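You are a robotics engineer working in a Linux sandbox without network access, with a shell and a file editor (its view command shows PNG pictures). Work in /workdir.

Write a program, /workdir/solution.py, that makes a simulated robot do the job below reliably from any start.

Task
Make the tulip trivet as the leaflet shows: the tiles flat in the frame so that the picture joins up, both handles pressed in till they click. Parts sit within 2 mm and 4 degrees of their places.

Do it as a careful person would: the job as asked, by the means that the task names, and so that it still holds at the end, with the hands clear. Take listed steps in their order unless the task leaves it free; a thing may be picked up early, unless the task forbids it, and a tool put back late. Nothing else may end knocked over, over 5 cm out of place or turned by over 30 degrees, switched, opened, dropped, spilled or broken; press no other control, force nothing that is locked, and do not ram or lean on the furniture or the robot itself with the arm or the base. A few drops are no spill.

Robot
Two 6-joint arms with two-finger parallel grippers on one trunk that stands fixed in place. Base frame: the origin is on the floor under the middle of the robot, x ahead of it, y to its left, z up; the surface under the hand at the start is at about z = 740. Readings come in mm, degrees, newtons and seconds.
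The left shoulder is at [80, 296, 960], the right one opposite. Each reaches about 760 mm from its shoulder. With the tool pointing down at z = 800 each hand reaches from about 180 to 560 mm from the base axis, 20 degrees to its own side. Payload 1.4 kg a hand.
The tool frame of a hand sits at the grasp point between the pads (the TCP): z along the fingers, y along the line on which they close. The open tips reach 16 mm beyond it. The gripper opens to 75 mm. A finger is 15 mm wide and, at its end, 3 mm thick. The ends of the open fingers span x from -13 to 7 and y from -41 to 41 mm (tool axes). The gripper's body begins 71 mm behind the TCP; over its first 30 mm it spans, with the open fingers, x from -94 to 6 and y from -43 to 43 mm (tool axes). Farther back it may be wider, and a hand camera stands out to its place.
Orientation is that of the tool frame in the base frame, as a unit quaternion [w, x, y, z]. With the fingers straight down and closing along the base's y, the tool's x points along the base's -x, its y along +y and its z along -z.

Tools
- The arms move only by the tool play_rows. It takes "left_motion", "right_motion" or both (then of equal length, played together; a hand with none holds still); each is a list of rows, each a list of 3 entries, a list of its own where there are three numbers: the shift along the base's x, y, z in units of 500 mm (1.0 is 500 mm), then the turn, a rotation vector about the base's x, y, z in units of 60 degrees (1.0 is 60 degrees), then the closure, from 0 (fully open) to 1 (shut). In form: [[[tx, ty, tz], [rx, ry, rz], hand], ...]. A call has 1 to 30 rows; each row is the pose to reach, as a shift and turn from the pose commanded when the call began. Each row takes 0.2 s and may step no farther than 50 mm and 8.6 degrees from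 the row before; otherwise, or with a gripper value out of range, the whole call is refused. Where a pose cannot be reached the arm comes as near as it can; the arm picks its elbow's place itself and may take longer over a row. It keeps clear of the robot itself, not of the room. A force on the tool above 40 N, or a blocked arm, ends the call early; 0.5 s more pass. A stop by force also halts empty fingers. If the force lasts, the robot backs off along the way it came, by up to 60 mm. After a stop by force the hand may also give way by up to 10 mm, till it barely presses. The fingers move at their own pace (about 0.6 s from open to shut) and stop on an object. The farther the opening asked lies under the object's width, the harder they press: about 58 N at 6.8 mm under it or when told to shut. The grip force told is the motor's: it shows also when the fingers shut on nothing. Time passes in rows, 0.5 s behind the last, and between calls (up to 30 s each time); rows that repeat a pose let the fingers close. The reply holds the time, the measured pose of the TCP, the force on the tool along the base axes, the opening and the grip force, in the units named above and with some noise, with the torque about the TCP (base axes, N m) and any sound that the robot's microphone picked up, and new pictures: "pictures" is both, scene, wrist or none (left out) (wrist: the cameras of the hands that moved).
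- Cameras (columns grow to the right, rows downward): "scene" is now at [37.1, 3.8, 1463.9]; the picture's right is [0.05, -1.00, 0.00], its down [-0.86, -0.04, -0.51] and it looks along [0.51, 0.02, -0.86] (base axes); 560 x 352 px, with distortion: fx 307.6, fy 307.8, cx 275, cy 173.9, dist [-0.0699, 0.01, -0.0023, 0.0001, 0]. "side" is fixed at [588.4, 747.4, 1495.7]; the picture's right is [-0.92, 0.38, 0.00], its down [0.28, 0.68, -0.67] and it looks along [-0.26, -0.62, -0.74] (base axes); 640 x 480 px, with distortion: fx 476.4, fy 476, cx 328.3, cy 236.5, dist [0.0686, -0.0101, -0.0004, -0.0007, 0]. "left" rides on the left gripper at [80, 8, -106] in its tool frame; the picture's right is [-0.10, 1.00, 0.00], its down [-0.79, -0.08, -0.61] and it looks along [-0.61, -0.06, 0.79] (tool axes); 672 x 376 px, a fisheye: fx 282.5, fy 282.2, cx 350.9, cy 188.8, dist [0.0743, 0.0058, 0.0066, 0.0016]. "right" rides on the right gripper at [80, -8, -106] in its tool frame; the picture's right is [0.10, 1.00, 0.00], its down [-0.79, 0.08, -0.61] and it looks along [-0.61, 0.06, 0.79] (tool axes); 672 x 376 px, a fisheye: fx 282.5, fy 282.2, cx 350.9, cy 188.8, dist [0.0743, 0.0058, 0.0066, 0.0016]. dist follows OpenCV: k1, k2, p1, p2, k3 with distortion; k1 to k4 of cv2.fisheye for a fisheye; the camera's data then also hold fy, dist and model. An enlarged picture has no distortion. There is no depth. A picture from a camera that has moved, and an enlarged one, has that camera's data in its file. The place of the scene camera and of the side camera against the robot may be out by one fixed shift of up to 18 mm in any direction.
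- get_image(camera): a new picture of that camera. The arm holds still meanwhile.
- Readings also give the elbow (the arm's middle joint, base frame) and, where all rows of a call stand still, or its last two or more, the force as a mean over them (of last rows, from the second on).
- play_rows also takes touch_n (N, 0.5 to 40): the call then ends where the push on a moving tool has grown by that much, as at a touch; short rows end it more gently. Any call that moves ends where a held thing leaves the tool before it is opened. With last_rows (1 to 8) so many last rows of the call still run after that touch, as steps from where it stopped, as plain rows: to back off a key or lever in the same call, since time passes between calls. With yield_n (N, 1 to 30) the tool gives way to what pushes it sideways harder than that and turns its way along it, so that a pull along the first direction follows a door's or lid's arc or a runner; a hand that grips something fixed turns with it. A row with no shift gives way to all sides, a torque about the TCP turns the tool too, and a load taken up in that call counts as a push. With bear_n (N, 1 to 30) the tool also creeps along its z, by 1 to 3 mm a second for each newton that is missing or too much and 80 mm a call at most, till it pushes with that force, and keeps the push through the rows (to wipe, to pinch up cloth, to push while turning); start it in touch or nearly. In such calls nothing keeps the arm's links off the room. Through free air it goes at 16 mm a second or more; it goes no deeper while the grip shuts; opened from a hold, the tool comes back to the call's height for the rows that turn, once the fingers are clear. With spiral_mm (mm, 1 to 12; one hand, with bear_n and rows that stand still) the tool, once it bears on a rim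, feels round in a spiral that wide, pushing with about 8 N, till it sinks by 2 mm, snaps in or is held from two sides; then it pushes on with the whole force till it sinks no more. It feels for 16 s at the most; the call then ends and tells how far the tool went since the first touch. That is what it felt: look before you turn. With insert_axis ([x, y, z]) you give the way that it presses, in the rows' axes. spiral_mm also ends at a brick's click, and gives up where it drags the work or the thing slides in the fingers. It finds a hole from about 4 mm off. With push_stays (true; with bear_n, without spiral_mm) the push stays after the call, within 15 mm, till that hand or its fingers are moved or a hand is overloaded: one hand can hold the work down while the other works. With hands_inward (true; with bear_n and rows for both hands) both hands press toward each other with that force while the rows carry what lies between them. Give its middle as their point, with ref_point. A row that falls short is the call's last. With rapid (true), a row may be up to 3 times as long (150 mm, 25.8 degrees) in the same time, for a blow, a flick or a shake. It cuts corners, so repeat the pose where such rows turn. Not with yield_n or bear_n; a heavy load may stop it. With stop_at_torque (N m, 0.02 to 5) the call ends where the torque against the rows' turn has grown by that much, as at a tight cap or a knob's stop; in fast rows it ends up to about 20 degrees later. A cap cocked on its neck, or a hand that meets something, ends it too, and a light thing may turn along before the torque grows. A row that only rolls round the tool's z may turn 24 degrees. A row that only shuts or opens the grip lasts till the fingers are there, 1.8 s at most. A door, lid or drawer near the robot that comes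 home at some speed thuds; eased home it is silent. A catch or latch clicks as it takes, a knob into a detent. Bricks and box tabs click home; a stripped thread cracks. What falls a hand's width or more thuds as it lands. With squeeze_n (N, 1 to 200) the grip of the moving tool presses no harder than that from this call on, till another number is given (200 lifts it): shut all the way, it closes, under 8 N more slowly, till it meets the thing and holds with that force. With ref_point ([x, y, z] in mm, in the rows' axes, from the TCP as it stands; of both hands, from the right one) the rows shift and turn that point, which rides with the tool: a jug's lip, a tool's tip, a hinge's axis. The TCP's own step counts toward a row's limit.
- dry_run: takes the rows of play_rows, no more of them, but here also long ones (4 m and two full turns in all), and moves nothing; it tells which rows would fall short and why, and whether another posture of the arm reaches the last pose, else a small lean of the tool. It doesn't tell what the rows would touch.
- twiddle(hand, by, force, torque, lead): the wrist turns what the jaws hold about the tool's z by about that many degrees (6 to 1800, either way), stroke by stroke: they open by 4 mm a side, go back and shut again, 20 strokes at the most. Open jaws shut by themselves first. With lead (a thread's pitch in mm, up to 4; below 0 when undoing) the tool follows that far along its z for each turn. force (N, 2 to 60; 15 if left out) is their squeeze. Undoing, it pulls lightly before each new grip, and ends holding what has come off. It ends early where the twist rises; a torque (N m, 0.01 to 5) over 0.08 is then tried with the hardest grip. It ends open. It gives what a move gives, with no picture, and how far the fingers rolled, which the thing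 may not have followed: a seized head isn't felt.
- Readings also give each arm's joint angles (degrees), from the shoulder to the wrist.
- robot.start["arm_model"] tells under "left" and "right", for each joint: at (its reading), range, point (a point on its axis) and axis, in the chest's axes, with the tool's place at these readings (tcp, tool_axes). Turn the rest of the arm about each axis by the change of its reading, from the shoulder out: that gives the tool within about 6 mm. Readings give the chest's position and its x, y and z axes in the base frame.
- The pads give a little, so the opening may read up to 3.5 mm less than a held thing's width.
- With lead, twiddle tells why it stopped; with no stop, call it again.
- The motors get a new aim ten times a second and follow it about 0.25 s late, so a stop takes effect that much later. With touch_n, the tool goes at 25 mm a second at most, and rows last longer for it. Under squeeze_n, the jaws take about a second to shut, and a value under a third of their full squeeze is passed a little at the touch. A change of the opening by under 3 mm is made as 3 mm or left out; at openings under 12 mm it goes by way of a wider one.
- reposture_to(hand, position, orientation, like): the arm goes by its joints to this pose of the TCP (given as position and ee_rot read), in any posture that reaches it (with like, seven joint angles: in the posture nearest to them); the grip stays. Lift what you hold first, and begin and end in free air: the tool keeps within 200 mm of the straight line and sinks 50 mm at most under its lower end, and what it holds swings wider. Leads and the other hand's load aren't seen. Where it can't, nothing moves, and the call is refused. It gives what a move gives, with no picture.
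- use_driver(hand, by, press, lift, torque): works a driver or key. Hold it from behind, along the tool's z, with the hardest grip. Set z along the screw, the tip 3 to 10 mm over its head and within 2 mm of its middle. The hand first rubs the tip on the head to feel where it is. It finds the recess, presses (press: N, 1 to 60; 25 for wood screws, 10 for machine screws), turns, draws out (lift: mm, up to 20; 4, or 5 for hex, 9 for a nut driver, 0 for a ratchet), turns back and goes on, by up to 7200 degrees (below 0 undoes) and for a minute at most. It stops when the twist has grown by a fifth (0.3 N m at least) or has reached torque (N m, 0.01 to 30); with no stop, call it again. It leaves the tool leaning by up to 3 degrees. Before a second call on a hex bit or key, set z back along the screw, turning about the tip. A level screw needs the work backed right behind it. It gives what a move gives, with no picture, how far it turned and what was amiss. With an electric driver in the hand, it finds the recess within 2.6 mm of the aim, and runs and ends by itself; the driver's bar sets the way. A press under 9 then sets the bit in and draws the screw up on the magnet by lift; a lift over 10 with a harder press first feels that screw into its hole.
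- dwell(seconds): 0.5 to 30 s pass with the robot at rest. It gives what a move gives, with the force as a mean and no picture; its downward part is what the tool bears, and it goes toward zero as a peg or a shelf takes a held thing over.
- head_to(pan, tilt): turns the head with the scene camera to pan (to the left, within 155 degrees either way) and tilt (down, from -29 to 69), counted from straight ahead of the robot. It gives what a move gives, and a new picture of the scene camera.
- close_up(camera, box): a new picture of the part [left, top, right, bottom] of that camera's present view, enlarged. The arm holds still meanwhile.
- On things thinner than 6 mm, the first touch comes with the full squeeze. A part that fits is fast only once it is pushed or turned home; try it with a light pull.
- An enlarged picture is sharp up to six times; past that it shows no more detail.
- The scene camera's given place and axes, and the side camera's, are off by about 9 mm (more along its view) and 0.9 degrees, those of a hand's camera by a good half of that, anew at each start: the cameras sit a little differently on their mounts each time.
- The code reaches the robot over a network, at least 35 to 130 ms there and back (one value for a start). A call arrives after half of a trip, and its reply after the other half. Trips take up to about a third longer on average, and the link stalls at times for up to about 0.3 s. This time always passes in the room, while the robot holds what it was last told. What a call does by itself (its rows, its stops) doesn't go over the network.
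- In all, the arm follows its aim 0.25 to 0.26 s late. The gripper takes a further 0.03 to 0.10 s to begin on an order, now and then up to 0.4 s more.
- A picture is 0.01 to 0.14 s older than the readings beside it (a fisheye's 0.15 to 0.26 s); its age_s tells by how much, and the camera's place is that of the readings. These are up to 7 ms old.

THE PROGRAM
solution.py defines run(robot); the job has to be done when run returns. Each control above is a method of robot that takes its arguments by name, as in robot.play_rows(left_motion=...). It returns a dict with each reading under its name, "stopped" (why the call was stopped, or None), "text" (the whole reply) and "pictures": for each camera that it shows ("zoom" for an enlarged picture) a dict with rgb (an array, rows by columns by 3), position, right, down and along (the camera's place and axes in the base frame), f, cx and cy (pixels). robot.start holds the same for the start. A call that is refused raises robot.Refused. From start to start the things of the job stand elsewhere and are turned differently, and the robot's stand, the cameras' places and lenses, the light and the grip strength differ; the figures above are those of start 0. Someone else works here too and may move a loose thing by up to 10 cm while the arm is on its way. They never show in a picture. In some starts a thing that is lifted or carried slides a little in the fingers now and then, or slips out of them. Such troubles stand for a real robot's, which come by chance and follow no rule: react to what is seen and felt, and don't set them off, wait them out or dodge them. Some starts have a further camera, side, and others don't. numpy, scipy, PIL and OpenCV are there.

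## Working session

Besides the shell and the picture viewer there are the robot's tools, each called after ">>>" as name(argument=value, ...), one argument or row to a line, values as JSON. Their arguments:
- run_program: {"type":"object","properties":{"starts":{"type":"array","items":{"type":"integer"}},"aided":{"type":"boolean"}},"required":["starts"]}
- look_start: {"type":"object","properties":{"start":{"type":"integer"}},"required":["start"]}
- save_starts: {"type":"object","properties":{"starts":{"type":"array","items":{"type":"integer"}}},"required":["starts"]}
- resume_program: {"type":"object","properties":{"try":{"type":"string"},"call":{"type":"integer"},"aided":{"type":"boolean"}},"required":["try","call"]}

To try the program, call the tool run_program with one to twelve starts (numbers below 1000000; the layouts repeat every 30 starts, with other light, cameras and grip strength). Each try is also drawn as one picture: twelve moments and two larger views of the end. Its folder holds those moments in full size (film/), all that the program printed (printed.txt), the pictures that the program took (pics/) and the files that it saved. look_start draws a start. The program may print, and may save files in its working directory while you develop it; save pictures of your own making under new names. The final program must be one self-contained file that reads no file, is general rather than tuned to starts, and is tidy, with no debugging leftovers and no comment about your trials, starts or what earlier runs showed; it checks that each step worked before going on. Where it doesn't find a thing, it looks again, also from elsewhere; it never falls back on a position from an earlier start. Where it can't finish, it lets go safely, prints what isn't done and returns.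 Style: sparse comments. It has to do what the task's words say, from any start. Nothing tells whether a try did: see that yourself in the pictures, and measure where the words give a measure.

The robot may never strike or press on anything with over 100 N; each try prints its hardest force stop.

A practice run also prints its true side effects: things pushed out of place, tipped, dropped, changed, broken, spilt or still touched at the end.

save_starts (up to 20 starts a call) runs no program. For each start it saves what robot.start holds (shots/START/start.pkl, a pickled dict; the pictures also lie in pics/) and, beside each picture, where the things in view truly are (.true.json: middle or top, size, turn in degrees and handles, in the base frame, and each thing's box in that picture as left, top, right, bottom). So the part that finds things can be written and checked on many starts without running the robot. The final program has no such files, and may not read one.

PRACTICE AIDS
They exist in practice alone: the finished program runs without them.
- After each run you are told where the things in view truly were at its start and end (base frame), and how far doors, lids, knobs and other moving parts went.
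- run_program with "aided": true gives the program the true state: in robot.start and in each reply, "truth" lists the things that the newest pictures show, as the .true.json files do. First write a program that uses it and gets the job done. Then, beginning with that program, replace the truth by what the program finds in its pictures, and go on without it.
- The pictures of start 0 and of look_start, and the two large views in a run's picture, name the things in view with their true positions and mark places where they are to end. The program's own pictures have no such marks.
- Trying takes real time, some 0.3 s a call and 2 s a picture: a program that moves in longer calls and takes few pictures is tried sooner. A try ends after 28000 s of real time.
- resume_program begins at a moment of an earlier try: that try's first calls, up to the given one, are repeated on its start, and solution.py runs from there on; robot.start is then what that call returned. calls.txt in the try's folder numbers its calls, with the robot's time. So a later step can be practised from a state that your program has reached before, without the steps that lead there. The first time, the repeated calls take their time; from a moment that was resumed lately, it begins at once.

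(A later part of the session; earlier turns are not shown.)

```bash
cd /workdir && cat src/job.py
```

```text
# ---------------------------------------------------------------- the job

ORDER = [TILES[k] for k in (1, 0, 2, 4, 3, 5)] + list(HANDLES)
TILE_SQUEEZE, TUBE_SQUEEZE, RUB_FORCE = 25, 200, 5.0
SETBACKS = 30
SETBACKS = 12  #DBG


def holes_under(T):
    """The seat whose holes hold the pins of a handle with this pose, or None."""
    seats = (seat @ turn for seat in HANDLE_SEATS for turn in (np.eye(4), FLIP))
    return next((seat for seat in seats if near(seat, T, 6.0, 4.5) and tilt_of(T) < 12), None)


def wiggle(T, heading, radius, turn):
    """Poses that lead out from T, once round it while twisting to and fro, and back."""
    angles = np.concatenate([[0, 0], np.linspace(0, 2 * np.pi, 17), [0, 0, 0]])
    sizes = np.concatenate([[0, 0.5], np.ones(17), [0.5, 0, 0]])
    return [nudged(T, s * np.array([radius * np.cos(heading + a), radius * np.sin(heading + a), 0, 0, 0, turn * np.sin(2 * a)]))
            for a, s in zip(angles, sizes)]


class Job(Rig):

    def __init__(self, robot):
        super().__init__(robot)
        self.eased, self.seen = dict.fromkeys(TILES, 0), set()

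    def gather(self, views, found):
        """Adds the parts that are still missing and that these views show."""
        for name in self.done - set(found):
            T = self.parts[name]
            if name in HANDLES or fit_tile(best_view(views, T[:3, 3]), name, T, sure=(1.0, 1.0))[1] > 0.62:
                found[name] = T
        new = find_tiles(views, [name for name in TILES if name not in found])
        missing = [name for name in HANDLES if name not in found]
        if missing:
            new.update(zip(missing, find_handles(views, found | new, len(missing))))
        for name, T in new.items():
            found[name] = resting(name, T, views[0].T[:3, 3], *relief(found, name, 0))

    def views_round(self):
        """Views of the table: from the head at several angles, then from the hands."""
        for pan, tilt in ((0, 58), (14, 52), (-14, 52), (0, 66)):
            views, base = self.head_views(pan, tilt)
            if views and LEAFLET not in self.parts:
                self.arms[0].base = self.arms[1].base = base
                self.parts[LEAFLET] = find_leaflet(views[0])
            if views:
                yield views
        for arm, side in zip(self.arms, (1, -1)) if LEAFLET in self.parts else ():
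            self.calibrate(arm)
            for x, y, yaw in ((300, 60, -30), (450, 130, -20), (450, 380, 20), (330, 430, 40)):
                self.travel(arm, arm.base @ pose(rz(side * yaw) @ ry(-25) @ DOWN, [x, side * y, BOARD_HEIGHT + 170]))
                yield [self.look(arm)]
            self.park(arm)

    def survey(self):
        self.park(*self.arms)
        found, self.seen = {}, set()
        for views in self.views_round():
            self.gather(views, found)
            if all(name in found for name in ORDER):
                break
        self.done = {name for name in self.done if found.get(name) is self.parts[name]}
        self.parts = found | {name: T for name, T in self.parts.items() if name == LEAFLET}
        log('survey', {n[:6]: (T[:3, 3].round().tolist(), round(tilt_of(T))) for n, T in found.items() if n not in self.done})  #DBG
        if LEAFLET not in self.parts:
            raise Setback('the kit is not in sight')

    def spot_tile(self, view, name, T, radius):
        if not shows_face(inv(T) @ view.T, 0.33):
            return T
        M, alike = fit_tile(view, name, T)
        if alike < 0.85:
            starts = [nudged(T, np.append([0, 0, 0], tip * view.T[:3, 0])) for tip in (10, -10, 25, -25)]
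            starts.append(match_tile(view, [name], T, np.clip(radius, 12, 30), range(-16, 17, 8), LEVEL)[2])
            M, alike = max([(M, alike)] + [fit_tile(view, name, S) for S in starts], key=lambda fit: fit[1])
        if alike < 0.7 and radius:
            S = identify_tile(view, [name], T[:3, 3], radius)[2]
            if S is not None:
                M, alike = max((M, alike), fit_tile(view, name, S), key=lambda fit: fit[1])
        keep('tile', view, name=name, T=T, M=M, share=alike)  #DBG
        log('  spot', name, alike, gap(T, M))  #DBG
        return M if alike > 0.62 else None

    def zoom(self, arm, view, T):
        uv = view.project(HANDLE_SKIN, T)
        box = np.clip([*uv.min(0) - 14, *uv.max(0) + 14], 0, [view.w, view.h] * 2)
        return self.hand_view(arm, box) if min(box[2:] - box[:2]) > 30 else view

    def spot_handle(self, views, name, T, radius):
        """views: {arm: view}; the first one finds the handle, and all of them, enlarged, fix its pose."""
        view = next(iter(views.values()))
        M, share, _ = fit_handle([view], T)
        if radius and not edge_on(view, T):
            M, share, _ = best_handle(view, look_alikes(view, T) + [M])
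        if share < 0.65:
            steps = T[:3, :2].T * [[1], [0.6]] if edge_on(view, T) else view.T[:3, :2].T
            M, share, _ = best_handle(view, [M] + [shifted(T, d) for d in 5 * ring(6)[:, :2] @ steps])
        for reach in (20, radius):
            if share < 0.65 and 20 <= reach <= radius:
                share, M = max((share, M), identify_handle(view, middle_of(name, T), reach), key=lambda f: f[0])
        views = [self.zoom(arm, view, M) for arm, view in views.items()]
        M, share, _ = fit_handle(views[:1], M)
        if share < 0.82 and not edge_on(views[0], M):
            M, share, _ = best_handle(views[0], look_alikes(views[0], M))
        if len(views) > 1:
            M = fit_handle(views, M, (2.5, 1.5, 1.0, 0.7))[0]
        for view in views:  #DBG
            keep('handle', view, name=name, T=T, M=M, share=share)  #DBG
        log('  spot', len(views), name, share, edge_on(views[0], M), gap(T, M))  #DBG
        twins = [middle_of(n, self.parts[n]) for n in HANDLES if n != name and n in self.parts]
        return M if share > 0.55 and all(np.linalg.norm(middle_of(name, M) - p) > 15 for p in twins) else None

    def sight(self, arm, name, radius=0, also=None):
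        """Looks from one hand or both and notes where a part is; it is sought so far round where it should be."""
        views = {a: self.look(a) for a in (arm, also) if a}
        holders = [a for a in self.arms if a.load == name]
        T = holders[0].pose @ holders[0].hold if holders else self.parts[name]
        T = self.spot_tile(views[arm], name, T, radius) if name in TILES else self.spot_handle(views, name, T, radius)
        if T is None:
            raise Setback('the %s is not where it was' % name)
        self.parts[name] = T
        self.seen.add(name)
        for holder in holders:
            holder.hold = inv(holder.pose) @ T
        return T

    def free_seats(self):
        return [S for S in HANDLE_SEATS if not any(near(S, pose(None, self.parts[n][:3, 3]), 20, 20) for n in self.done)]

    def plan(self, name, aside=False):
        if name in TILES:
            return plan_tile(name, self.parts, self.arms, aside)
        return plan_handle(name, self.parts, self.arms, self.free_seats(), aside)

    def close_in(self, name, planner):
        """Brings a hand down round a part, or onto it; gives the plan that was followed."""
        for attempt in range(5):
            plan = planner()
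            if plan is None:
                return None
            log('plan', name, plan.arm.hand, plan.cost, plan.opening, 'lean', 180 - tilt_of(self.parts[name] @ plan.grip), apply(plan.grip, PAD), plan.rest is not None)  #DBG
            arm, goal = plan.arm, self.parts[name] @ plan.grip
            above = shifted(goal, STAND_OFF * way_out(goal))
            if attempt and rows_between(arm.pose, above) < 1.7 and abs(arm.opening - plan.opening) < 10:
                break
            if attempt == 4:
                raise Setback('the %s does not hold still' % name)
            self.park(self.other(arm))
            arm.closure = 1 - plan.opening / 75
            self.travel(arm, above)
            self.sight(arm, name, 110)
        arm.closure = 1 - plan.opening / 75
        self.follow(arm, line(arm.pose, above, 0.5) + line(above, arm.before(goal), 0.5), goal)
        return plan

    def pick(self, name, aside=False):
        """Takes a part up; gives the plan that was followed, or None where no grip reaches it."""
        plan = self.close_in(name, lambda: self.plan(name, aside))
        if plan is None:
            return None
        arm, (upward, turned) = plan.arm, (1.1, 3) if name in TILES else (2.0, 6)
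        for attempt in range(4):
            goal = self.sight(arm, name) @ plan.grip
            shift, turn = gap(goal, arm.pose)
            log('  at grip', shift, turn)  #DBG
            if np.linalg.norm(shift[:2]) < 2.0 + 0.3 * attempt and abs(shift[2]) < upward + 0.3 * attempt and np.linalg.norm(turn) < turned:
                break
            if attempt == 3 or np.linalg.norm(shift[:2]) > 10 or abs(shift[2]) > 20:
                raise Setback('the fingers do not get round the %s' % name)
            self.reach(arm, goal, (1.5, upward), 3)
        self.take(arm, name)
        return plan

    def take(self, arm, name):
        self.grip(arm, 0, squeeze_n=TILE_SQUEEZE if name in TILES else TUBE_SQUEEZE)
        log('  gripped', arm.opening, self.reply[arm.hand + '_grip_force'])  #DBG
        if not fills(name, arm.opening):
            raise Setback('the fingers missed the %s' % name)
        arm.load, arm.hold = name, inv(arm.pose) @ self.parts[name]

    def let_go(self, arm, opening):
        arm.load = None
        self.grip(arm, opening)
        self.lift(arm, 30)

    def put_down(self, arm, rest):
        name = arm.load
        grip = inv(arm.hold)
        self.travel(arm, shifted(rest, 12 * UP) @ grip)
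        try:
            self.sight(arm, name)
        except Setback:
            pass
        self.reach(arm, set_down(name, rest @ grip @ arm.hold, inv(arm.hold), 0) @ inv(arm.hold))
        rest = self.parts[name]
        self.let_go(arm, 64 if name in TILES else TUBE_OPENING)
        self.parts[name] = pose(rz(yaw_of(rest)), [*rest[:2, 3], TABLE + TILE_THICK]) if name in TILES else lying(rest)

    def seat_tile(self, arm):
        name = arm.load
        hover, maps = hover_of(name), relief(self.parts, name, 0)
        self.travel(arm, shifted(hover, 5 * UP) @ inv(arm.hold))
        self.sight(arm, name)
        for attempt in range(6):
            goal = hover @ inv(arm.hold)
            if arm.strain(goal, 1.0) == np.inf or clearance(maps[0], goal, gripper_skin(TILE_LET_GO)) < -2.0:
                raise Setback('the %s has shifted in the fingers' % name)
            self.reach(arm, goal, (0.55, 1.6), 8)
            T = self.sight(arm, name)
            log('  at hover', gap(hover, T), arm.q)  #DBG
            if near(hover, T, 0.9 + 0.15 * attempt, 2.6):
                break
        if not near(hover, T, 4.0, 6.0):
            raise Setback('the %s does not come over its pocket' % name)
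        self.let_go(arm, TILE_LET_GO)
        self.parts[name] = seat_of(name)
        self.check(arm, name)
        log('seat' if name in self.done else 'SEAT', name, arm.hand, attempt, gap(hover, T)[0], '->', gap(seat_of(name), self.parts[name]), name in self.done)  #DBG

    def check(self, arm, name):
        """Notes a tile as done if it lies flat in its pocket."""
        T, loose = self.sight(arm, name, 30), min(self.eased[name], 2)
        if near(seat_of(name), T, 2.0 + 0.3 * loose, 1.2 + 0.3 * loose) and tilt_of(T) < 1.8 + 0.5 * loose:
            self.done.add(name)

    def rub(self, name, plan, way):
        """Draws a tile through these poses, with the fingertips bearing on its face."""
        self.follow(plan.arm, [T @ plan.grip for T in way[:1] * 4 + way], push=RUB_FORCE)
        self.parts[name] = way[-1]
        self.lift(plan.arm, 35)

    def ease_in(self, name):
        """Works a tile that has caught on a rim into its pocket."""
        seat = seat_of(name)
        self.eased[name] += 1
        plan = self.close_in(name, lambda: plan_rub(self.parts[name], seat, self.arms, relief(self.parts, name, *SPREADS))
                             if near(seat, self.parts[name], 20, 15) else None)
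        if plan:
            T = self.parts[name]
            way = wiggle(seat, np.arctan2(*(seat[1::-1, 3] - T[1::-1, 3])), 3.0, 2.5)
            self.rub(name, plan, line(T, way[2], 0.06) + way[3:])
            self.check(plan.arm, name)
            log('EASE', name, gap(seat, T), '->', gap(seat, self.parts[name]), name in self.done)  #DBG

    def peek(self, name):
        peek = plan_peek(middle_of(name, self.parts[name]), self.arms, relief(self.parts, None, 10))
        if peek is None:
            raise Setback('the %s is out of reach' % name)
        self.park(self.other(peek[0]))
        self.travel(*peek)
        self.sight(peek[0], name, 110)

    def make_room(self, name):
        """For a part that no grip reaches: draws it to where one does, or takes a neighbour away."""
        drag = plan_drag(name, self.parts, self.arms) if name in TILES else None
        log('Room for', name, self.parts[name][:3, 3], drag and drag.rest[:3, 3])  #DBG
        if drag:
            way = gap(self.parts[name], drag.rest)[0]
            plan = self.close_in(name, lambda: plan_rub(self.parts[name], shifted(self.parts[name], way), self.arms, relief(self.parts, name, *SPREADS)))
            if plan:
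                self.rub(name, plan, line(self.parts[name], plan.rest, 0.2))
                return self.sight(plan.arm, name, 110)
        middle = middle_of(name, self.parts[name])
        away = {n: np.linalg.norm(middle_of(n, self.parts[n]) - middle) for n in ORDER if n != name and n in self.parts.keys() - self.done}
        for other in sorted(away, key=away.get):
            plan = away[other] < 130 and self.pick(other, aside=True)
            if plan:
                return self.put_down(plan.arm, plan.rest)
        raise Setback('no grip reaches the %s' % name)

    def hand_over(self, giver, meeting, grip):
        name, taker = giver.load, self.other(giver)
        self.travel(giver, meeting @ inv(giver.hold))
        goal = self.sight(giver, name) @ grip
        taker.closure = 1 - TUBE_OPENING / 75
        self.follow(taker, self.route(taker, backed(goal, 70)) + line(backed(goal, 70), taker.before(backed(goal, 32)), 0.4), backed(goal, 32))
        for attempt in range(7):
            goal = self.sight(taker, name) @ grip
            shift, turn = gap(goal @ pose(None, PAD), taker.pose @ pose(None, PAD))
            shift = shift @ goal[:3, :3]
            log('  at meeting', shift, turn, grippers_apart((giver.pose, 8), (taker.pose, taker.opening)))  #DBG
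            if np.abs(shift).max() < 1.6 + 0.25 * attempt and np.linalg.norm(turn) < 4:
                break
            self.glide(taker, backed(goal, 20) if shift[2] < -15 and np.abs(shift[:2]).max() > 4 else goal)
        else:
            raise Setback('the hands do not meet')
        self.take(taker, name)
        giver.load = None
        self.grip(giver, TUBE_LET_GO)
        self.glide(giver, backed(giver.pose, 50))
        self.sight(giver, name)
        self.sight(taker, name)
        self.park(giver)
        return taker

    def seat_handle(self, arm):
        name, seats = arm.load, self.free_seats()
        if holes_under(self.parts[name]) is not None:
            return self.press(arm, holes_under(self.parts[name]))
        self.lift(arm, 22)
        self.sight(arm, name, 10)
        maps = relief(self.parts, name, *SPREADS)
        if best_seat(arm, inv(arm.hold), seats, maps)[0] == np.inf:
            cost, meeting, grip = plan_meeting(arm, inv(arm.hold), self.other(arm), bar_takes(self.other(arm), seats, maps), maps)
            if meeting is None:
                raise Setback('the %s cannot be handed over as it is held' % name)
            arm = self.hand_over(arm, meeting, grip)
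        cost, seat = best_seat(arm, inv(arm.hold), seats, maps)
        if cost == np.inf:
            raise Setback('the %s cannot be set in as it is held' % name)
        self.travel(arm, shifted(seat, 21 * UP) @ inv(arm.hold))
        self.look(arm)
        watcher = self.watch(self.other(arm), seat)
        for attempt in range(3):
            if self.insert(arm, seat, watcher):
                return self.press(arm, seat)
            self.glide(arm, shifted(seat, 18 * UP) @ inv(arm.hold), 0.2)
        raise Setback('the pins do not find their holes')

    def watch(self, arm, seat):
        goal = plan_watch(arm, seat, self.other(arm), relief(self.parts, None, 10))
        if goal is None:
            raise Setback('the %s hand cannot look on' % arm.hand)
        arm.closure = 0.0
        self.travel(arm, goal)
        return arm

    def insert(self, arm, seat, watcher):
        """Lines the pins up over their holes, seen from both hands, and works them in; tells whether they went."""
        name, hover = arm.load, shifted(seat, 14 * UP)
        for attempt in range(6):
            T = self.sight(watcher, name, also=arm)
            log('  at hover', gap(hover, T), arm.q)  #DBG
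            if attempt and all(near(hover @ pin, T @ pin, 1.2 + 0.25 * attempt, 2.5) for pin in map(pose, [None] * 2, PIN_TIPS)):
                break
            self.reach(arm, hover @ inv(arm.hold), (0.8, 2.0), 6)
        self.glide(arm, shifted(seat, 2 * UP) @ inv(arm.hold), 0.1)
        self.play({arm: line(arm.command, arm.bearing(arm.read, 8), 0.15)})
        for size in (0.0, 1.5, 2.5):
            if size:
                self.follow(arm, [T @ inv(arm.hold) for T in wiggle(shifted(seat, 3 * UP), 0.0, size, 1.6 * size)], push=9.0)
            T = self.sight(watcher, name, also=arm)
            log('  inserted', size, gap(seat, T))  #DBG
            if holes_under(T) is not None:
                return True
        return False

    def press(self, arm, seat):
        """Pushes harder and harder till the click is heard, and lets go."""
        name, easy, self.heard = arm.load, arm.read, ''
        try:
            for force in (14, 18, 22, 26, 30, 34, 46):
                self.play({arm: line(arm.command, arm.bearing(arm.read, force), 0.2 if force < 40 else 1.0)})
                log('  press', force, gap(seat, arm.pose @ arm.hold), arm.force, self.heard)  #DBG
                if 'snap' in self.heard or 'click' in self.heard:
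                    break
            if force < 30:  #DBG
                self.play({arm: line(arm.command, arm.bearing(arm.read, force + 6), 0.2)})  #DBG
        finally:
            if 'snap' in self.heard or 'click' in self.heard:
                self.done.add(name)
            log('PRESS', name, arm.hand, force, arm.force, self.heard, apply(inv(arm.hold), PAD))  #DBG
            arm.load, self.parts[name] = None, seat
        self.play({arm: line(arm.command, easy, 0.4)})
        self.let_go(arm, TUBE_OPENING)
        self.park(self.other(arm))

    def place(self, name):
        if name in TILES and near(seat_of(name), self.parts[name], 15, 15) and (self.eased[name] % 3 < 2 or not self.plan(name)):
            return self.ease_in(name)
        plan = self.pick(name)
        if plan is None and name not in self.seen:
            self.peek(name)
        elif plan is None:
            self.make_room(name)
        elif plan.rest is not None:
            self.put_down(plan.arm, plan.rest)
        elif name in TILES:
            self.eased[name] = 0
            self.seat_tile(plan.arm)
        else:
            self.seat_handle(plan.arm)

    def recover(self):
        """Draws empty hands away, and lays what is held on the table."""
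        for arm in self.arms:
            if arm.load in HANDLES and holes_under(self.parts[arm.load]) is not None:
                arm.load = None
        for arm in self.arms:
            if not arm.load and not arm.parked:
                self.grip(arm, min(arm.opening + 9, 75))
                self.glide(arm, backed(arm.pose, 45))
        self.park(*(arm for arm in self.arms if not arm.load))
        for arm in self.arms:
            if arm.load:
                self.lift(arm, 15)
                name, maps = arm.load, relief(self.parts, arm.load, *SPREADS)
                R = np.eye(3) if name in TILES else self.parts[name][:3, :3]
                rests = [(0.0, T @ pose(R, -R @ middle_of(name, np.eye(4)))) for T in free_rests(arm, maps)]
                rest = plan_rest(name, [Plan(0.0, arm, inv(arm.hold), 0, None)], rests, maps, arm.opening + 10).rest
                if rest is None:
                    self.glide(arm, shifted(arm.pose, (2 - clearance(maps[2], self.parts[name], skin_of(name))) * UP))
                    self.let_go(arm, min(arm.opening + 9, 75))
                else:
                    self.put_down(arm, rest)

    def work(self):
        """Looks round and places what is not done yet; tells whether all was done already."""
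        self.survey()
        todo = [name for name in ORDER if name not in self.done]
        for arm in self.arms:
            self.calibrate(arm)
        for name in todo:
            if name not in self.parts:
                raise Setback('the %s is not in sight' % name)
            for _ in range(6):
                if name not in self.done:
                    self.place(name)
            if name not in self.done:
                raise Setback('the %s does not go in' % name)
        return not todo

    def run(self):
        troubled = False
        for _ in range(SETBACKS):
            try:
                if troubled:
                    self.recover()
                troubled = False
                if self.work():
                    return print('The trivet is made.')
            except (Setback, self.robot.Refused, np.linalg.LinAlgError) as trouble:
                print('Setback:', trouble)
                log('setback:', trouble)  #DBG
                troubled = True
                for arm in self.arms:
                    arm.mishaps += [] if arm.parked else [arm.q]
        try:
            self.recover()
            self.park(*self.arms)
        except (Setback, self.robot.Refused) as trouble:
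            print('Setback:', trouble)
        print('Not done:', ', '.join(name for name in ORDER if name not in self.done))


def run(robot):
    Job(robot).run()
```

```bash
cd /workdir && cat src/base.py src/motion.py src/rig.py
```

```text
import base64
import functools
import itertools
from collections import namedtuple

import numpy as np
import cv2
from scipy.spatial.transform import Rotation
from scipy.spatial import cKDTree

HANDS = ('left', 'right')
UP = np.array([0.0, 0.0, 1.0])
DOWN = np.diag([-1.0, 1.0, -1.0])


class Setback(Exception):
    """A step did not go as planned; the job looks round again and goes on from there."""


# ---------------------------------------------------------------- geometry

def unit(v):
    v = np.asarray(v, float)
    return v / np.linalg.norm(v, axis=-1, keepdims=True)


def rot(vec):
    """Rotation matrix of a rotation vector in degrees."""
    return cv2.Rodrigues(np.radians(np.asarray(vec, float)))[0]


def rotvec(R):
    return np.degrees(Rotation.from_matrix(R[:3, :3]).as_rotvec())


def rx(a):
    return rot([a, 0, 0])


def ry(a):
    return rot([0, a, 0])


def rz(a):
    return rot([0, 0, a])


def pose(R=None, p=(0, 0, 0)):
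    T = np.eye(4)
    if R is not None:
        T[:3, :3] = R
    T[:3, 3] = p
    return T


def inv(T):
    return pose(T[:3, :3].T, -T[:3, :3].T @ T[:3, 3])


def apply(T, pts):
    return np.asarray(pts, float) @ T[:3, :3].T + T[:3, 3]


def shifted(T, d):
    return pose(T[:3, :3], T[:3, 3] + np.asarray(d, float))


def backed(T, distance):
    return shifted(T, -distance * T[:3, 2])


def nudged(T, x):
    """T shifted by x[:3] and turned by x[3:] about its own origin, in outer axes."""
    return pose(rot(x[3:6]) @ T[:3, :3], T[:3, 3] + x[:3])


def gap(A, B):
    """Shift and turn that lead from pose A to pose B."""
    return B[:3, 3] - A[:3, 3], rotvec(B[:3, :3] @ A[:3, :3].T)


def wrap(a):
    return (a + 180.0) % 360.0 - 180.0


def yaw_of(T):
    return np.degrees(np.arctan2(T[1, 0] - T[0, 1], T[0, 0] + T[1, 1]))


def tilt_of(T):
    return np.degrees(np.arccos(np.clip(T[2, 2], -1, 1)))


# ---------------------------------------------------------------- kinematics

UPPER_ARM, FOREARM, FOREARM_BEND = 264.0, np.hypot(245.0, 60.0), np.degrees(np.arctan2(60.0, 245.0))
WRIST_LINK, WRIST_POINT = 74.0, np.array([-44.0, 0.0, -166.3])
JOINT_LOW = np.array([-90.0, -60.0, 25.0, -78.0, -82.0, -117.0])
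JOINT_HIGH = np.array([90.0, 110.0, 142.0, 86.0, 82.0, 117.0])


def shoulder(hand):
    return np.array([60.0, 300.0 if hand == 'left' else -300.0, 960.0])


def arm_joints(hand, T):
    """Swing, shoulder, elbow, wrist pitch, wrist yaw and roll for a tool pose; None beyond reach."""
    w = apply(T, WRIST_POINT) - shoulder(hand)
    swing = np.degrees(np.arctan2(w[1], w[0]))
    R = rz(-swing) @ T[:3, :3]
    side = np.degrees(np.arcsin(np.clip(R[1, 2], -1, 1)))
    lean = np.arctan2(R[0, 2], -R[2, 2])
    r = np.hypot(w[0], w[1]) - 20.0 - WRIST_LINK * np.sin(lean)
    z = w[2] + WRIST_LINK * np.cos(lean)
    d = np.hypot(r, z)
    if not abs(UPPER_ARM - FOREARM) + 1 < d < UPPER_ARM + FOREARM:
        return None
    inner = np.degrees(np.arccos((UPPER_ARM ** 2 + FOREARM ** 2 - d * d) / (2 * UPPER_ARM * FOREARM)))
    q2 = np.degrees(np.arctan2(r, z) - np.arccos((UPPER_ARM ** 2 + d * d - FOREARM ** 2) / (2 * UPPER_ARM * d)))
    q3 = 180.0 + FOREARM_BEND - inner
    q4 = 180.0 - np.degrees(lean) - q2 - q3
    M = (ry(-np.degrees(lean)) @ rx(side)).T @ R @ DOWN.T
    return np.array([swing, q2, q3, q4, side, np.degrees(np.arctan2(M[1, 0], M[0, 0]))])


def arm_pose(hand, q):
    lean = 180.0 - q[1] - q[2] - q[3]
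    a, b, c = np.radians([q[1], q[1] + q[2] - FOREARM_BEND, lean])
    r = 20.0 + UPPER_ARM * np.sin(a) + FOREARM * np.sin(b) + WRIST_LINK * np.sin(c)
    z = UPPER_ARM * np.cos(a) + FOREARM * np.cos(b) - WRIST_LINK * np.cos(c)
    R = rz(q[0]) @ ry(-lean) @ rx(q[4]) @ rz(q[5]) @ DOWN
    return pose(R, shoulder(hand) + rz(q[0]) @ [r, 0.0, z] - R @ WRIST_POINT)


def read_pose(reply, hand):
    w, x, y, z = reply[hand + '_ee_rot']
    return pose(Rotation.from_quat([x, y, z, w]).as_matrix(), reply[hand + '_position'])


# ---------------------------------------------------------------- one arm

# Every exact move ends with this turn of the joints, about 7 mm straight down, so that friction always acts one way.
APPROACH = np.array([0.8, 0.7, 0.5, -1.2, -1.5, 0.8])
# What is unknown of an arm: six joint offsets, a shift of its base, four joints' sag, and a local shift and turn.
ERROR_START = np.concatenate([np.zeros(9), [1.0, 0.4, 1.1, -0.5], np.zeros(6)])
ERROR_SIZE = np.array([1.2, 0.8, 1.0, 4.0, 2.5, 3.0, 20, 20, 15, 0.6, 0.5, 0.7, 0.6, 0.9, 0.9, 0.9, 0.3, 0.3, 0.3])
JOINT_STIFFNESS = np.array([80.0, 80.0, 80.0, 10.0, 10.0, 10.0])

# The front and top of the slab that the arms stand on, and balls (tool axes, radius) that must stay off it.
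SLAB = np.array([162.0, 851.0])
HAND_BALLS = np.array([[82, 10, -119, 30], [82, -10, -119, 30], [-77, 30, -64, 38], [-77, -30, -64, 38], [-10, 28, -46, 43], [-10, -28, -46, 43]])


def off_slab(T):
    d = apply(T, HAND_BALLS[:, :3])[:, ::2] - SLAB
    return (np.linalg.norm(np.maximum(d, 0), axis=1) + np.minimum(d.max(1), 0) - HAND_BALLS[:, 3]).min()


def slack(q):
    """How far each joint's command must lead it before it moves, in degrees."""
    reach = UPPER_ARM * np.sin(np.radians(q[1])) + 300.0
    return np.array([0.42, 0.1 + 0.0029 * reach, 0.9, 0.75, 0.7, 0.65])


def eased(length):
    """Shares of a way that is so many full rows long, with a soft start and a slow end."""
    n = 2
    while True:
        k = np.arange(n)
        steps = np.minimum(np.minimum(0.35 * (k + 1), 0.08 * 2.0 ** np.minimum(k[::-1], 9)), 1.0)
        if steps.sum() >= length:
            return np.cumsum(steps) / steps.sum()
        n += 1


def rows_between(A, B):
    shift, turn = gap(A, B)
    return max(np.linalg.norm(shift) / 36, np.linalg.norm(turn) / 6.5)


def line(A, B, pace=1.0):
    return [nudged(A, s * np.concatenate(gap(A, B))) for s in eased(rows_between(A, B) / pace)]


def paced(start, poses):
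    """The poses, with more put in wherever a step is too long for one row."""
    out = []
    for T in poses:
        n = int(rows_between(start, T) / 1.28) + 1
        out += [nudged(start, np.concatenate(gap(start, T)) * k / n) for k in range(1, n + 1)]
        start = T
    return out


class Arm:
    """One arm: its readings, its command, and a model of where its tool truly is."""

    def __init__(self, hand, reply):
        self.hand, self.base = hand, pose(None, [-500, 0, -BOARD_HEIGHT])
        self.closure, self.load, self.hold = 0.0, None, None
        self.parked = self.calibrated = self.adrift = False
        self.mishaps = []
        self.bias = np.array([0.0, -0.1, -0.2, 0.0, 0.0, 0.0])
        self.forget()
        self.note(reply)
        self.command, self.seen_at = self.read, self.q
        self.mount = inv(self.read) @ View(reply['pictures'][hand]).given

    def forget(self):
        self.errors, self.doubt = ERROR_START.copy(), np.diag(ERROR_SIZE ** 2)

    def note(self, reply):
        self.read = read_pose(reply, self.hand)
        q = arm_joints(self.hand, self.read)
        self.q = self.q if q is None else q
        self.opening = reply[self.hand + '_finger_gap']
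        self.force = np.array(reply[self.hand + '_ft_force'], float)

    @property
    def pose(self):
        return self.true_pose(self.q, self.errors)

    def likeness(self, q):
        return np.exp(-np.sum(((q - self.seen_at) / [25, 25, 25, 25, 25, 45]) ** 2))

    @staticmethod
    def bend(q, errors):
        sag = np.sin(np.radians([q[1], q[1] + q[2] - FOREARM_BEND, 180 - q[1] - q[2] - q[3], q[4]])) - [0.55, 0.9, 0.3, 0]
        return errors[:6] + np.concatenate([[0], errors[9:13] * sag, [0]])

    def true_pose(self, q, errors):
        T = self.base @ shifted(arm_pose(self.hand, q + self.bend(q, errors)), errors[6:9])
        return nudged(T, self.likeness(q) * errors[13:])

    def rough_aim(self, T):
        q = arm_joints(self.hand, shifted(inv(self.base) @ T, -self.errors[6:9]))
        return None if q is None else q - self.bend(q - self.errors[:6], self.errors)

    def aim(self, T):
        """The joint readings at which the tool truly has this pose."""
        q = self.rough_aim(T)
        return None if q is None else self.rough_aim(nudged(T, -self.likeness(q) * self.errors[13:]))

    def strain(self, T, spare=4.0):
        """Zero for an easy pose; more towards the joints' limits and the slab, or where a step went wrong; infinite beyond the limits."""
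        q = self.rough_aim(T)
        if q is None:
            return np.inf
        true = q + self.errors[:6]
        room = np.minimum(np.minimum(q, true) - JOINT_LOW, JOINT_HIGH - np.maximum(q, true))
        if T[0, 3] - self.base[0, 3] < 400:
            room = np.append(room, off_slab(arm_pose(self.hand, q)) / 2.2)
        if room.min() < spare:
            return np.inf
        return 2 * np.sum(np.maximum(1 - room / 22, 0) ** 2) + sum(1.5 * np.exp(-np.sum((q - m) ** 2) / 400) for m in self.mishaps)

    def slopes(self, errors):
        T = self.true_pose(self.q, errors)
        return np.stack([np.concatenate(gap(T, self.true_pose(self.q, errors + d))) / 0.1 for d in 0.1 * np.eye(len(errors))], 1)

    def learn(self, T, stiffness):
        """Kalman update from a sight of the tool's true pose."""
        keep = np.concatenate([np.ones(13), np.full(6, min(self.likeness(self.q), 0.9))])
        before = self.errors * keep
        sure = np.linalg.inv(self.doubt * np.outer(keep, keep) + np.diag((1 - keep ** 2) * ERROR_SIZE ** 2))
        W = np.linalg.inv(3 * np.linalg.inv(stiffness) + np.diag([0.15 ** 2] * 3 + [0.05 ** 2] * 3))
        self.seen_at, x = self.q, before
        for _ in range(3):
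            J = self.slopes(x)
            self.doubt = np.linalg.inv(sure + J.T @ W @ J)
            x = x + self.doubt @ (J.T @ W @ np.concatenate(gap(self.true_pose(self.q, x), T)) + sure @ (before - x))
        self.errors = x

    def before(self, goal):
        """Where the approach to a pose begins."""
        q = self.aim(goal)
        if q is None:
            raise Setback('a pose is out of reach')
        return self.true_pose(q - APPROACH, self.errors)

    def arc(self, A, B, tuck):
        """Poses by share of the way: round the shoulder, drawn in by tuck; by the joints where tuck is None."""
        qa, qb = self.aim(A), self.aim(B)
        if qa is None or qb is None:
            return None
        if tuck is None:
            return lambda s: pose((T := self.true_pose(qa + s * (qb - qa), self.errors))[:3, :3],
                                  [T[0, 3], T[1, 3], max(T[2, 3], A[2, 3] + s * (B[2, 3] - A[2, 3]))])
        pivot = complex(*apply(self.base, shoulder(self.hand))[:2])
        a, b = complex(*A[:2, 3]) - pivot, complex(*B[:2, 3]) - pivot
        spin = qb[0] + qb[5] - qa[0] - qa[5]
        twist = spin + wrap(yaw_of(B @ inv(A)) - spin)
        rest = rotvec(rz(-twist) @ B[:3, :3] @ A[:3, :3].T)

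        def at(s):
            r = abs(a) + s * (abs(b) - abs(a)) - tuck * np.sin(np.pi * s)
            p = pivot + r * np.exp(1j * (np.angle(a) + s * np.angle(b / a)))
            return pose(rz(s * twist) @ rot(s * rest) @ A[:3, :3], [p.real, p.imag, A[2, 3] + s * (B[2, 3] - A[2, 3])])
        return at

    def commands(self, way, goal=None):
        """Poses to command so that the joints, each led by its friction, follow a way and then approach a goal."""
        way = [q for q in map(self.aim, way) if q is not None]
        held_at = arm_joints(self.hand, self.command)
        lead = np.zeros(6) if held_at is None else held_at - self.q
        mark, heading, aims = self.q, np.zeros(6), []
        for k, q in enumerate(way):
            ahead = way[min(k + 1, len(way) - 1)]
            moving = np.abs(ahead - mark) > 0.03
            heading, mark = np.where(moving, np.sign(ahead - mark), heading), np.where(moving, ahead, mark)
            want = np.where(heading != 0, heading * slack(q) + self.bias, lead)
            if k == 0:
                aims.append(self.q + lead + 0.6 * (want - lead))
            lead = want
            aims.append(q + lead)
        if goal is not None:
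            q = self.aim(goal)
            want = np.sign(APPROACH) * slack(q) + self.bias
            aims += [aims[-1]] + [q - APPROACH + lead + s * (want - lead) for s in (0.5, 0.9)]
            aims += [q - (1 - s) * APPROACH + want for s in (0.17, 0.34, 0.51, 0.68, 0.85, 1.0)]
        return [arm_pose(self.hand, q) for q in aims + aims[-1:]]

    def arrived(self, goal):
        """Learns from what an approach fell short by; a large miss means that the command was not as thought."""
        miss = self.aim(goal) - self.q
        if np.abs(miss).max() < 1.8 and not self.adrift:
            self.bias = np.clip(self.bias + 0.4 * miss, -1.2, 1.2)
        else:
            self.command = arm_pose(self.hand, self.q + np.sign(APPROACH) * slack(self.q) + self.bias)
        self.adrift = False

    def bearing(self, command, force):
        """The command, changed so that the soft joints push the load or the fingertips straight down with this force."""
        q, point = arm_joints(self.hand, command), self.hold[:3, 3] if self.load else PAD
        sink = np.array([apply(command, point)[2] - apply(arm_pose(self.hand, q + d), point)[2] for d in 0.1 * np.eye(6)])
        return arm_pose(self.hand, q + np.degrees(force * sink / np.radians(0.1) / 1000 / JOINT_STIFFNESS))

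    def links(self, T):
        """Points along the arm from the elbow to the gripper's body."""
        q = self.rough_aim(T)
        a, b = np.radians([q[1], q[1] + q[2] - FOREARM_BEND])
        elbow = np.array([20.0, 0, 0]) + UPPER_ARM * np.array([np.sin(a), 0, np.cos(a)])
        joints = shoulder(self.hand) + [elbow, elbow + FOREARM * np.array([np.sin(b), 0, np.cos(b)])] @ rz(-q[0])
        joints = np.concatenate([apply(self.base, joints), apply(T, [WRIST_POINT, [-44, 0, -100]])])
        return np.linspace(joints[:-1], joints[1:], 8).reshape(-1, 3)

    def rows(self, poses):
        return [[list(d / 500), list(w / 60), self.closure] for d, w in (gap(self.command, T) for T in poses)]


# ---------------------------------------------------------------- the robot: moving and looking

def locate_kit(view, pivot, shift, turn, K=np.eye(4)):
    """Fits the kit in a hand camera's view that may be out by so many mm and degrees; (pose, share, stiffness)."""
    wide = (30, 20, 12, 8, 5, 3, 2, 1.5)

    def better(best, start, reaches):
        return max(best, fit_kit([view], start, reaches, (K, stiffness_of(shift, turn)), pivot), key=lambda fit: fit[1])

    best = better((K, -1.0, None), K, wide[5:])
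    if shift < 1:
        return better(best, K, wide[4:])
    best = better(best, K, wide[3:] if shift < 8 else wide)
    for d in [np.zeros(3)] + list(ring(8) * (3 * shift if shift < 8 else 38)):
        if best[1] < 0.6:
            best = better(best, shifted(K, d), wide[1:])
    rough = best[0]
    for d in ring(6) * 3.0:
        if best[1] < 0.88:
            best = better(best, shifted(rough, d), wide[5:])
    return best


def tile_marks(view, names):
    """Where a view shows seated tiles: (their seats' middle, the shift from there), or None."""
    marks = []
    for name in names:
        T = seat_of(name)
        if np.linalg.norm(T[:3, 3] - view.T[:3, 3]) < 230 and view.sees(view.project(TILE_SKIN[::40], T)).mean() > 0.55:
            M, alike = fit_tile(view, name, T, sure=(5.0, 1.5))
            if alike > 0.8:
                marks.append([T[:3, 3], M[:3, 3] - T[:3, 3]])
    return np.mean(marks, 0) if marks else None


def hide_part(view, name, T):
    if name in TILES:
        hide(view, apply(T, box_corners((-TILE_HALF, -TILE_HALF, -TILE_THICK), (TILE_HALF, TILE_HALF, 0))))
    elif name in HANDLES:
        for corners in [box_corners((-36, -4, -14), (36, 4, 4))] + [box_corners(c - [7, 7, 10], c + [7, 7, 16]) for c in COLLARS]:
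            hide(view, apply(T, corners))


def near(A, B, across, upward):
    shift, turn = gap(A, B)
    return np.abs(shift[:2]).max() + 0.3 * abs(turn[2]) < across and abs(shift[2]) < upward


def fills(name, opening):
    """Whether fingers that are shut this far can have that part between them."""
    return 49 < opening < 57 if name in TILES else 2.5 < opening < 11


class Rig:
    """Both arms, the cameras, and where each part was last seen."""

    def __init__(self, robot):
        self.robot = robot
        self.arms = [Arm(hand, robot.start) for hand in HANDS]
        self.parts, self.done = {}, set()
        self.reply, self.heard = robot.start, ''

    def other(self, arm):
        return self.arms[1 - self.arms.index(arm)]

    def play(self, ways, **options):
        """Plays {arm: commanded poses}; a stop or a lost load is a setback."""
        while any(ways.values()):
            ways = {arm: paced(arm.command, poses or [arm.command]) for arm, poses in ways.items()}
            count = max(map(len, ways.values()))
            size = -(-count // -(-count // 30))
            now = {arm: (poses + poses[-1:] * count)[:size] for arm, poses in ways.items()}
            ways = {arm: poses[size:] for arm, poses in ways.items()}
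            self.reply = self.robot.play_rows(pictures='none', **{arm.hand + '_motion': arm.rows(now[arm]) for arm in now}, **options)
            self.heard += str(self.reply.get('heard', ''))
            for arm in self.arms:
                arm.note(self.reply)
            for arm, poses in now.items():
                arm.command = arm.read if self.reply['stopped'] else poses[-1]
                if arm.hand + ' hand out of reach' in self.reply['text']:
                    arm.adrift = True
                    arm.command = arm.read if np.linalg.norm(gap(arm.read, arm.command)[0]) > 25 else arm.command
            for arm in self.arms:
                if arm.load:
                    self.parts[arm.load] = arm.pose @ arm.hold
                    if not fills(arm.load, arm.opening):
                        name, arm.load = arm.load, None
                        raise Setback('the %s slipped out' % name)
            if self.reply['stopped']:
                raise Setback(self.reply['stopped'])

    def follow(self, arm, way, goal=None, push=0.0):
        arm.parked = False
        self.play({arm: [arm.bearing(T, push) if push else T for T in arm.commands(way, goal)]})
        if goal is not None:
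            log('  go', arm.hand, gap(goal, arm.pose), arm.bias)  #DBG
            arm.arrived(goal)

    def reach(self, arm, goal, within=None, tries=1):
        """A short straight move that ends exactly; it is repeated till the hold's middle is so near, across and upward."""
        middle = arm.hold if arm.load else pose(None, PAD)
        for k in range(tries):
            self.follow(arm, line(arm.pose, arm.before(goal), 0.5), goal)
            if within is None or near(goal @ middle, arm.pose @ middle, *np.multiply(within, 1 + k / tries)):
                break

    def glide(self, arm, goal, pace=0.4):
        self.follow(arm, line(arm.pose, goal, pace))

    def route(self, arm, end, margin=12.0):
        """A way to a pose that passes over everything, and no higher than it has to."""
        heights, = relief(self.parts, arm.load, 10)
        skin = gripper_skin(max(arm.opening, 75 * (1 - arm.closure)))
        if arm.load:
            skin = np.concatenate([skin, apply(arm.hold, skin_of(arm.load)[::7])])
        start, shares, best = arm.pose, np.linspace(0, 1, 31), (np.inf, None)
        for tuck, cost in ((0, 0), (40, 8), (80, 16), (130, 24), (None, 60)):
            at = arm.arc(start, end, tuck)
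            if at is None or cost > best[0]:
                break
            lacks = [(margin - clearance(heights, T, skin), T[2, 3]) for T in map(at, shares)]
            level = max([z + lack for lack, z in lacks if lack > 0], default=TABLE)
            A, B = (shifted(T, max(level - T[2, 3], 0) * UP) for T in (start, end))
            cost += max(A[2, 3] - start[2, 3], B[2, 3] - end[2, 3])
            at = arm.arc(A, B, tuck)
            if at and cost < best[0] and (tuck is None or all(arm.strain(at(s), -1.0) < np.inf for s in shares[2:-2])):
                best = (cost, (A, B, at))
        if best[1] is None:
            raise Setback('no way leads there')
        A, B, at = best[1]
        marks = [at(s) for s in shares]
        way = [at(s) for s in eased(30 * max(map(rows_between, marks, marks[1:])))]
        return (line(start, A, 0.5) if A[2, 3] > start[2, 3] else []) + way + (line(B, end, 0.5) if B[2, 3] > end[2, 3] else [])

    def travel(self, arm, goal):
        self.follow(arm, self.route(arm, arm.before(goal)), goal)
        if np.linalg.norm(gap(goal, arm.pose)[0]) > 5:
            self.reach(arm, goal)

    def park(self, *arms):
        ways = {}
        for arm in arms:
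            if not arm.parked:
                side = 1 if arm.hand == 'left' else -1
                end = arm.true_pose(arm_joints(arm.hand, pose(rz(40 * side) @ DOWN, [215, 490 * side, 1000])), arm.errors)
                ways[arm] = arm.commands(self.route(arm, end, 30.0))
        if ways:
            self.play(ways)
        for arm in arms:
            arm.parked = True

    def grip(self, arm, opening, **options):
        arm.closure = 1 - opening / 75
        self.play({arm: [arm.command] * 2}, **options)

    def lift(self, arm, height):
        self.glide(arm, shifted(arm.pose, height * (UP if arm.load else way_out(arm.pose))))

    def hand_view(self, arm, box=None):
        if box is None:
            picture = self.robot.get_image(camera=arm.hand)['pictures'][arm.hand]
        else:
            picture = self.robot.close_up(camera=arm.hand, box=[int(v) for v in box])['pictures']['zoom']
        view = View(picture, arm.pose @ arm.mount)
        hide_own_gripper(view, arm.pose, arm.opening)
        other = self.other(arm)
        if not other.parked:
            hide_gripper(view, other.pose, other.opening)
            hide(view, apply(other.pose, box_corners((-100, -55, -230), (20, 55, -60))))
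        return view

    def look(self, arm, shift=4.0, turn=2.0, view=None):
        """A picture from the hand; where it shows the kit, that corrects the arm's model."""
        view = view or self.hand_view(arm)
        bare = view.mask
        for name in self.parts:
            if name not in TILES or name not in self.done:
                hide_part(view, name, self.parts[name])
        marks = tile_marks(view, [name for name in TILES if name in self.done]) if shift < 8 else None
        for name in self.done:
            hide_part(view, name, self.parts[name])
        if marks is None:
            K, view.share, stiffness = locate_kit(view, arm.pose[:3, 3], shift, turn)
        else:
            K, view.share, stiffness = locate_kit(view, marks[0], 0.4, turn, pose(None, marks[1]))
            lever = np.eye(6)
            lever[:3, 3:] = np.cross(np.radians(np.eye(3)), marks[0] - arm.pose[:3, 3]).T
            stiffness = lever.T @ stiffness @ lever
        log('  kit', arm.hand, view.share, gap(arm.pose, inv(K) @ arm.pose), np.sqrt(np.diag(np.linalg.pinv(stiffness))))  #DBG
        keep('kit', view, K=K, share=view.share, arm=arm, parts=self.parts)  #DBG
        if view.share > 0.55:
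            arm.learn(inv(K) @ arm.pose, stiffness)
        view.T, view.mask = arm.pose @ arm.mount, bare
        return view

    def head_views(self, pan, tilt):
        """A whole view and three enlarged ones, placed by the kit; and the robot's base in the kit's axes."""
        whole = View(self.robot.head_to(pan=pan, tilt=tilt)['pictures']['scene'])
        K = search_kit(whole)
        K, share, _ = fit_kit([whole], K, (8, 4, 2))
        if share < 0.5:
            return [], None
        views = [whole]
        for y in (-310, 0, 310):
            uv = whole.project(box_corners((-230 if y == 0 else -190, y - 205, 0), (160, y + 205, 0)), K)
            box = np.clip([*uv.min(0), *uv.max(0)], 0, [whole.w, whole.h] * 2).astype(int)
            if min(box[2:] - box[:2]) > 40:
                views.append(View(self.robot.close_up(camera='scene', box=box.tolist())['pictures']['zoom'], whole.T))
        K, share, _ = fit_kit(views, K, (4, 2, 2))
        eye, sight = whole.T[:3, 3], K[:3, 3] - whole.T[:3, 3]
        for view in views:
            view.T = inv(K) @ view.T
        return views, inv(pose(rz(yaw_of(K)), eye + sight * (BOARD_HEIGHT - eye[2]) / sight[2]))

    def calibrate(self, arm):
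        """Finds the hand camera's mount from the fingers, and the arm's errors from three sights of the kit."""
        if arm.calibrated:
            return
        self.park(self.other(arm))
        side = 1 if arm.hand == 'left' else -1
        pivot = apply(arm.base, shoulder(arm.hand))
        mounts, sights, nominal = [], [], arm.mount
        for x, y, z, yaw, lean, opening in ((-85, 205, 115, -12, 5, 60), (-150, 60, 120, 15, 0, 36), (-70, 110, 105, -70, 18, 75),
                                            (-120, 130, 130, -35, 10, 50), (-110, 170, 120, -20, 10, 68), (-130, 90, 140, -45, 15, 42)):
            goal = pose(rz(side * yaw) @ ry(-lean) @ DOWN, [x, side * y, z])
            for _ in range(12):
                if arm.strain(goal, 12.0) < np.inf:
                    break
                goal = shifted(goal, 12 * unit((pivot - goal[:3, 3]) * [1, 1, 0]))
            arm.closure = 1 - opening / 75
            self.travel(arm, goal)
            view = self.hand_view(arm)
            if not mounts or max(share for _, share in mounts) < 0.6:
                middle, half = view.c + np.array([0.03, 0.11]) * view.f, 0.46 * view.f
                zoom = self.hand_view(arm, np.clip([*(middle - half), *(middle + half)], 0, [view.w, view.h] * 2))
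                zoom.mask = None
                mounts.append(fit_fingers([(zoom, arm.opening)], nominal))
                log('  mount', arm.hand, mounts[-1][1], gap(nominal, mounts[-1][0]))  #DBG
                keep('fingers', zoom, mount=mounts[-1][0], nominal=nominal, arm=arm)  #DBG
                if mounts[-1][1] >= max(share for _, share in mounts):
                    arm.mount, sights = mounts[-1][0], []
                    arm.forget()
                view.T = arm.pose @ arm.mount
                hide_own_gripper(view, arm.pose, arm.opening)
            self.look(arm, *((10.0, 4.0) if sights else (20.0, 5.0)), view)
            if view.share > 0.55:
                sights.append(view.share)
            if len(sights) == 3:
                break
        log('  errors', arm.hand, arm.errors)  #DBG
        if not sights:
            raise Setback('the %s hand does not find the kit' % arm.hand)
        arm.calibrated = True
```

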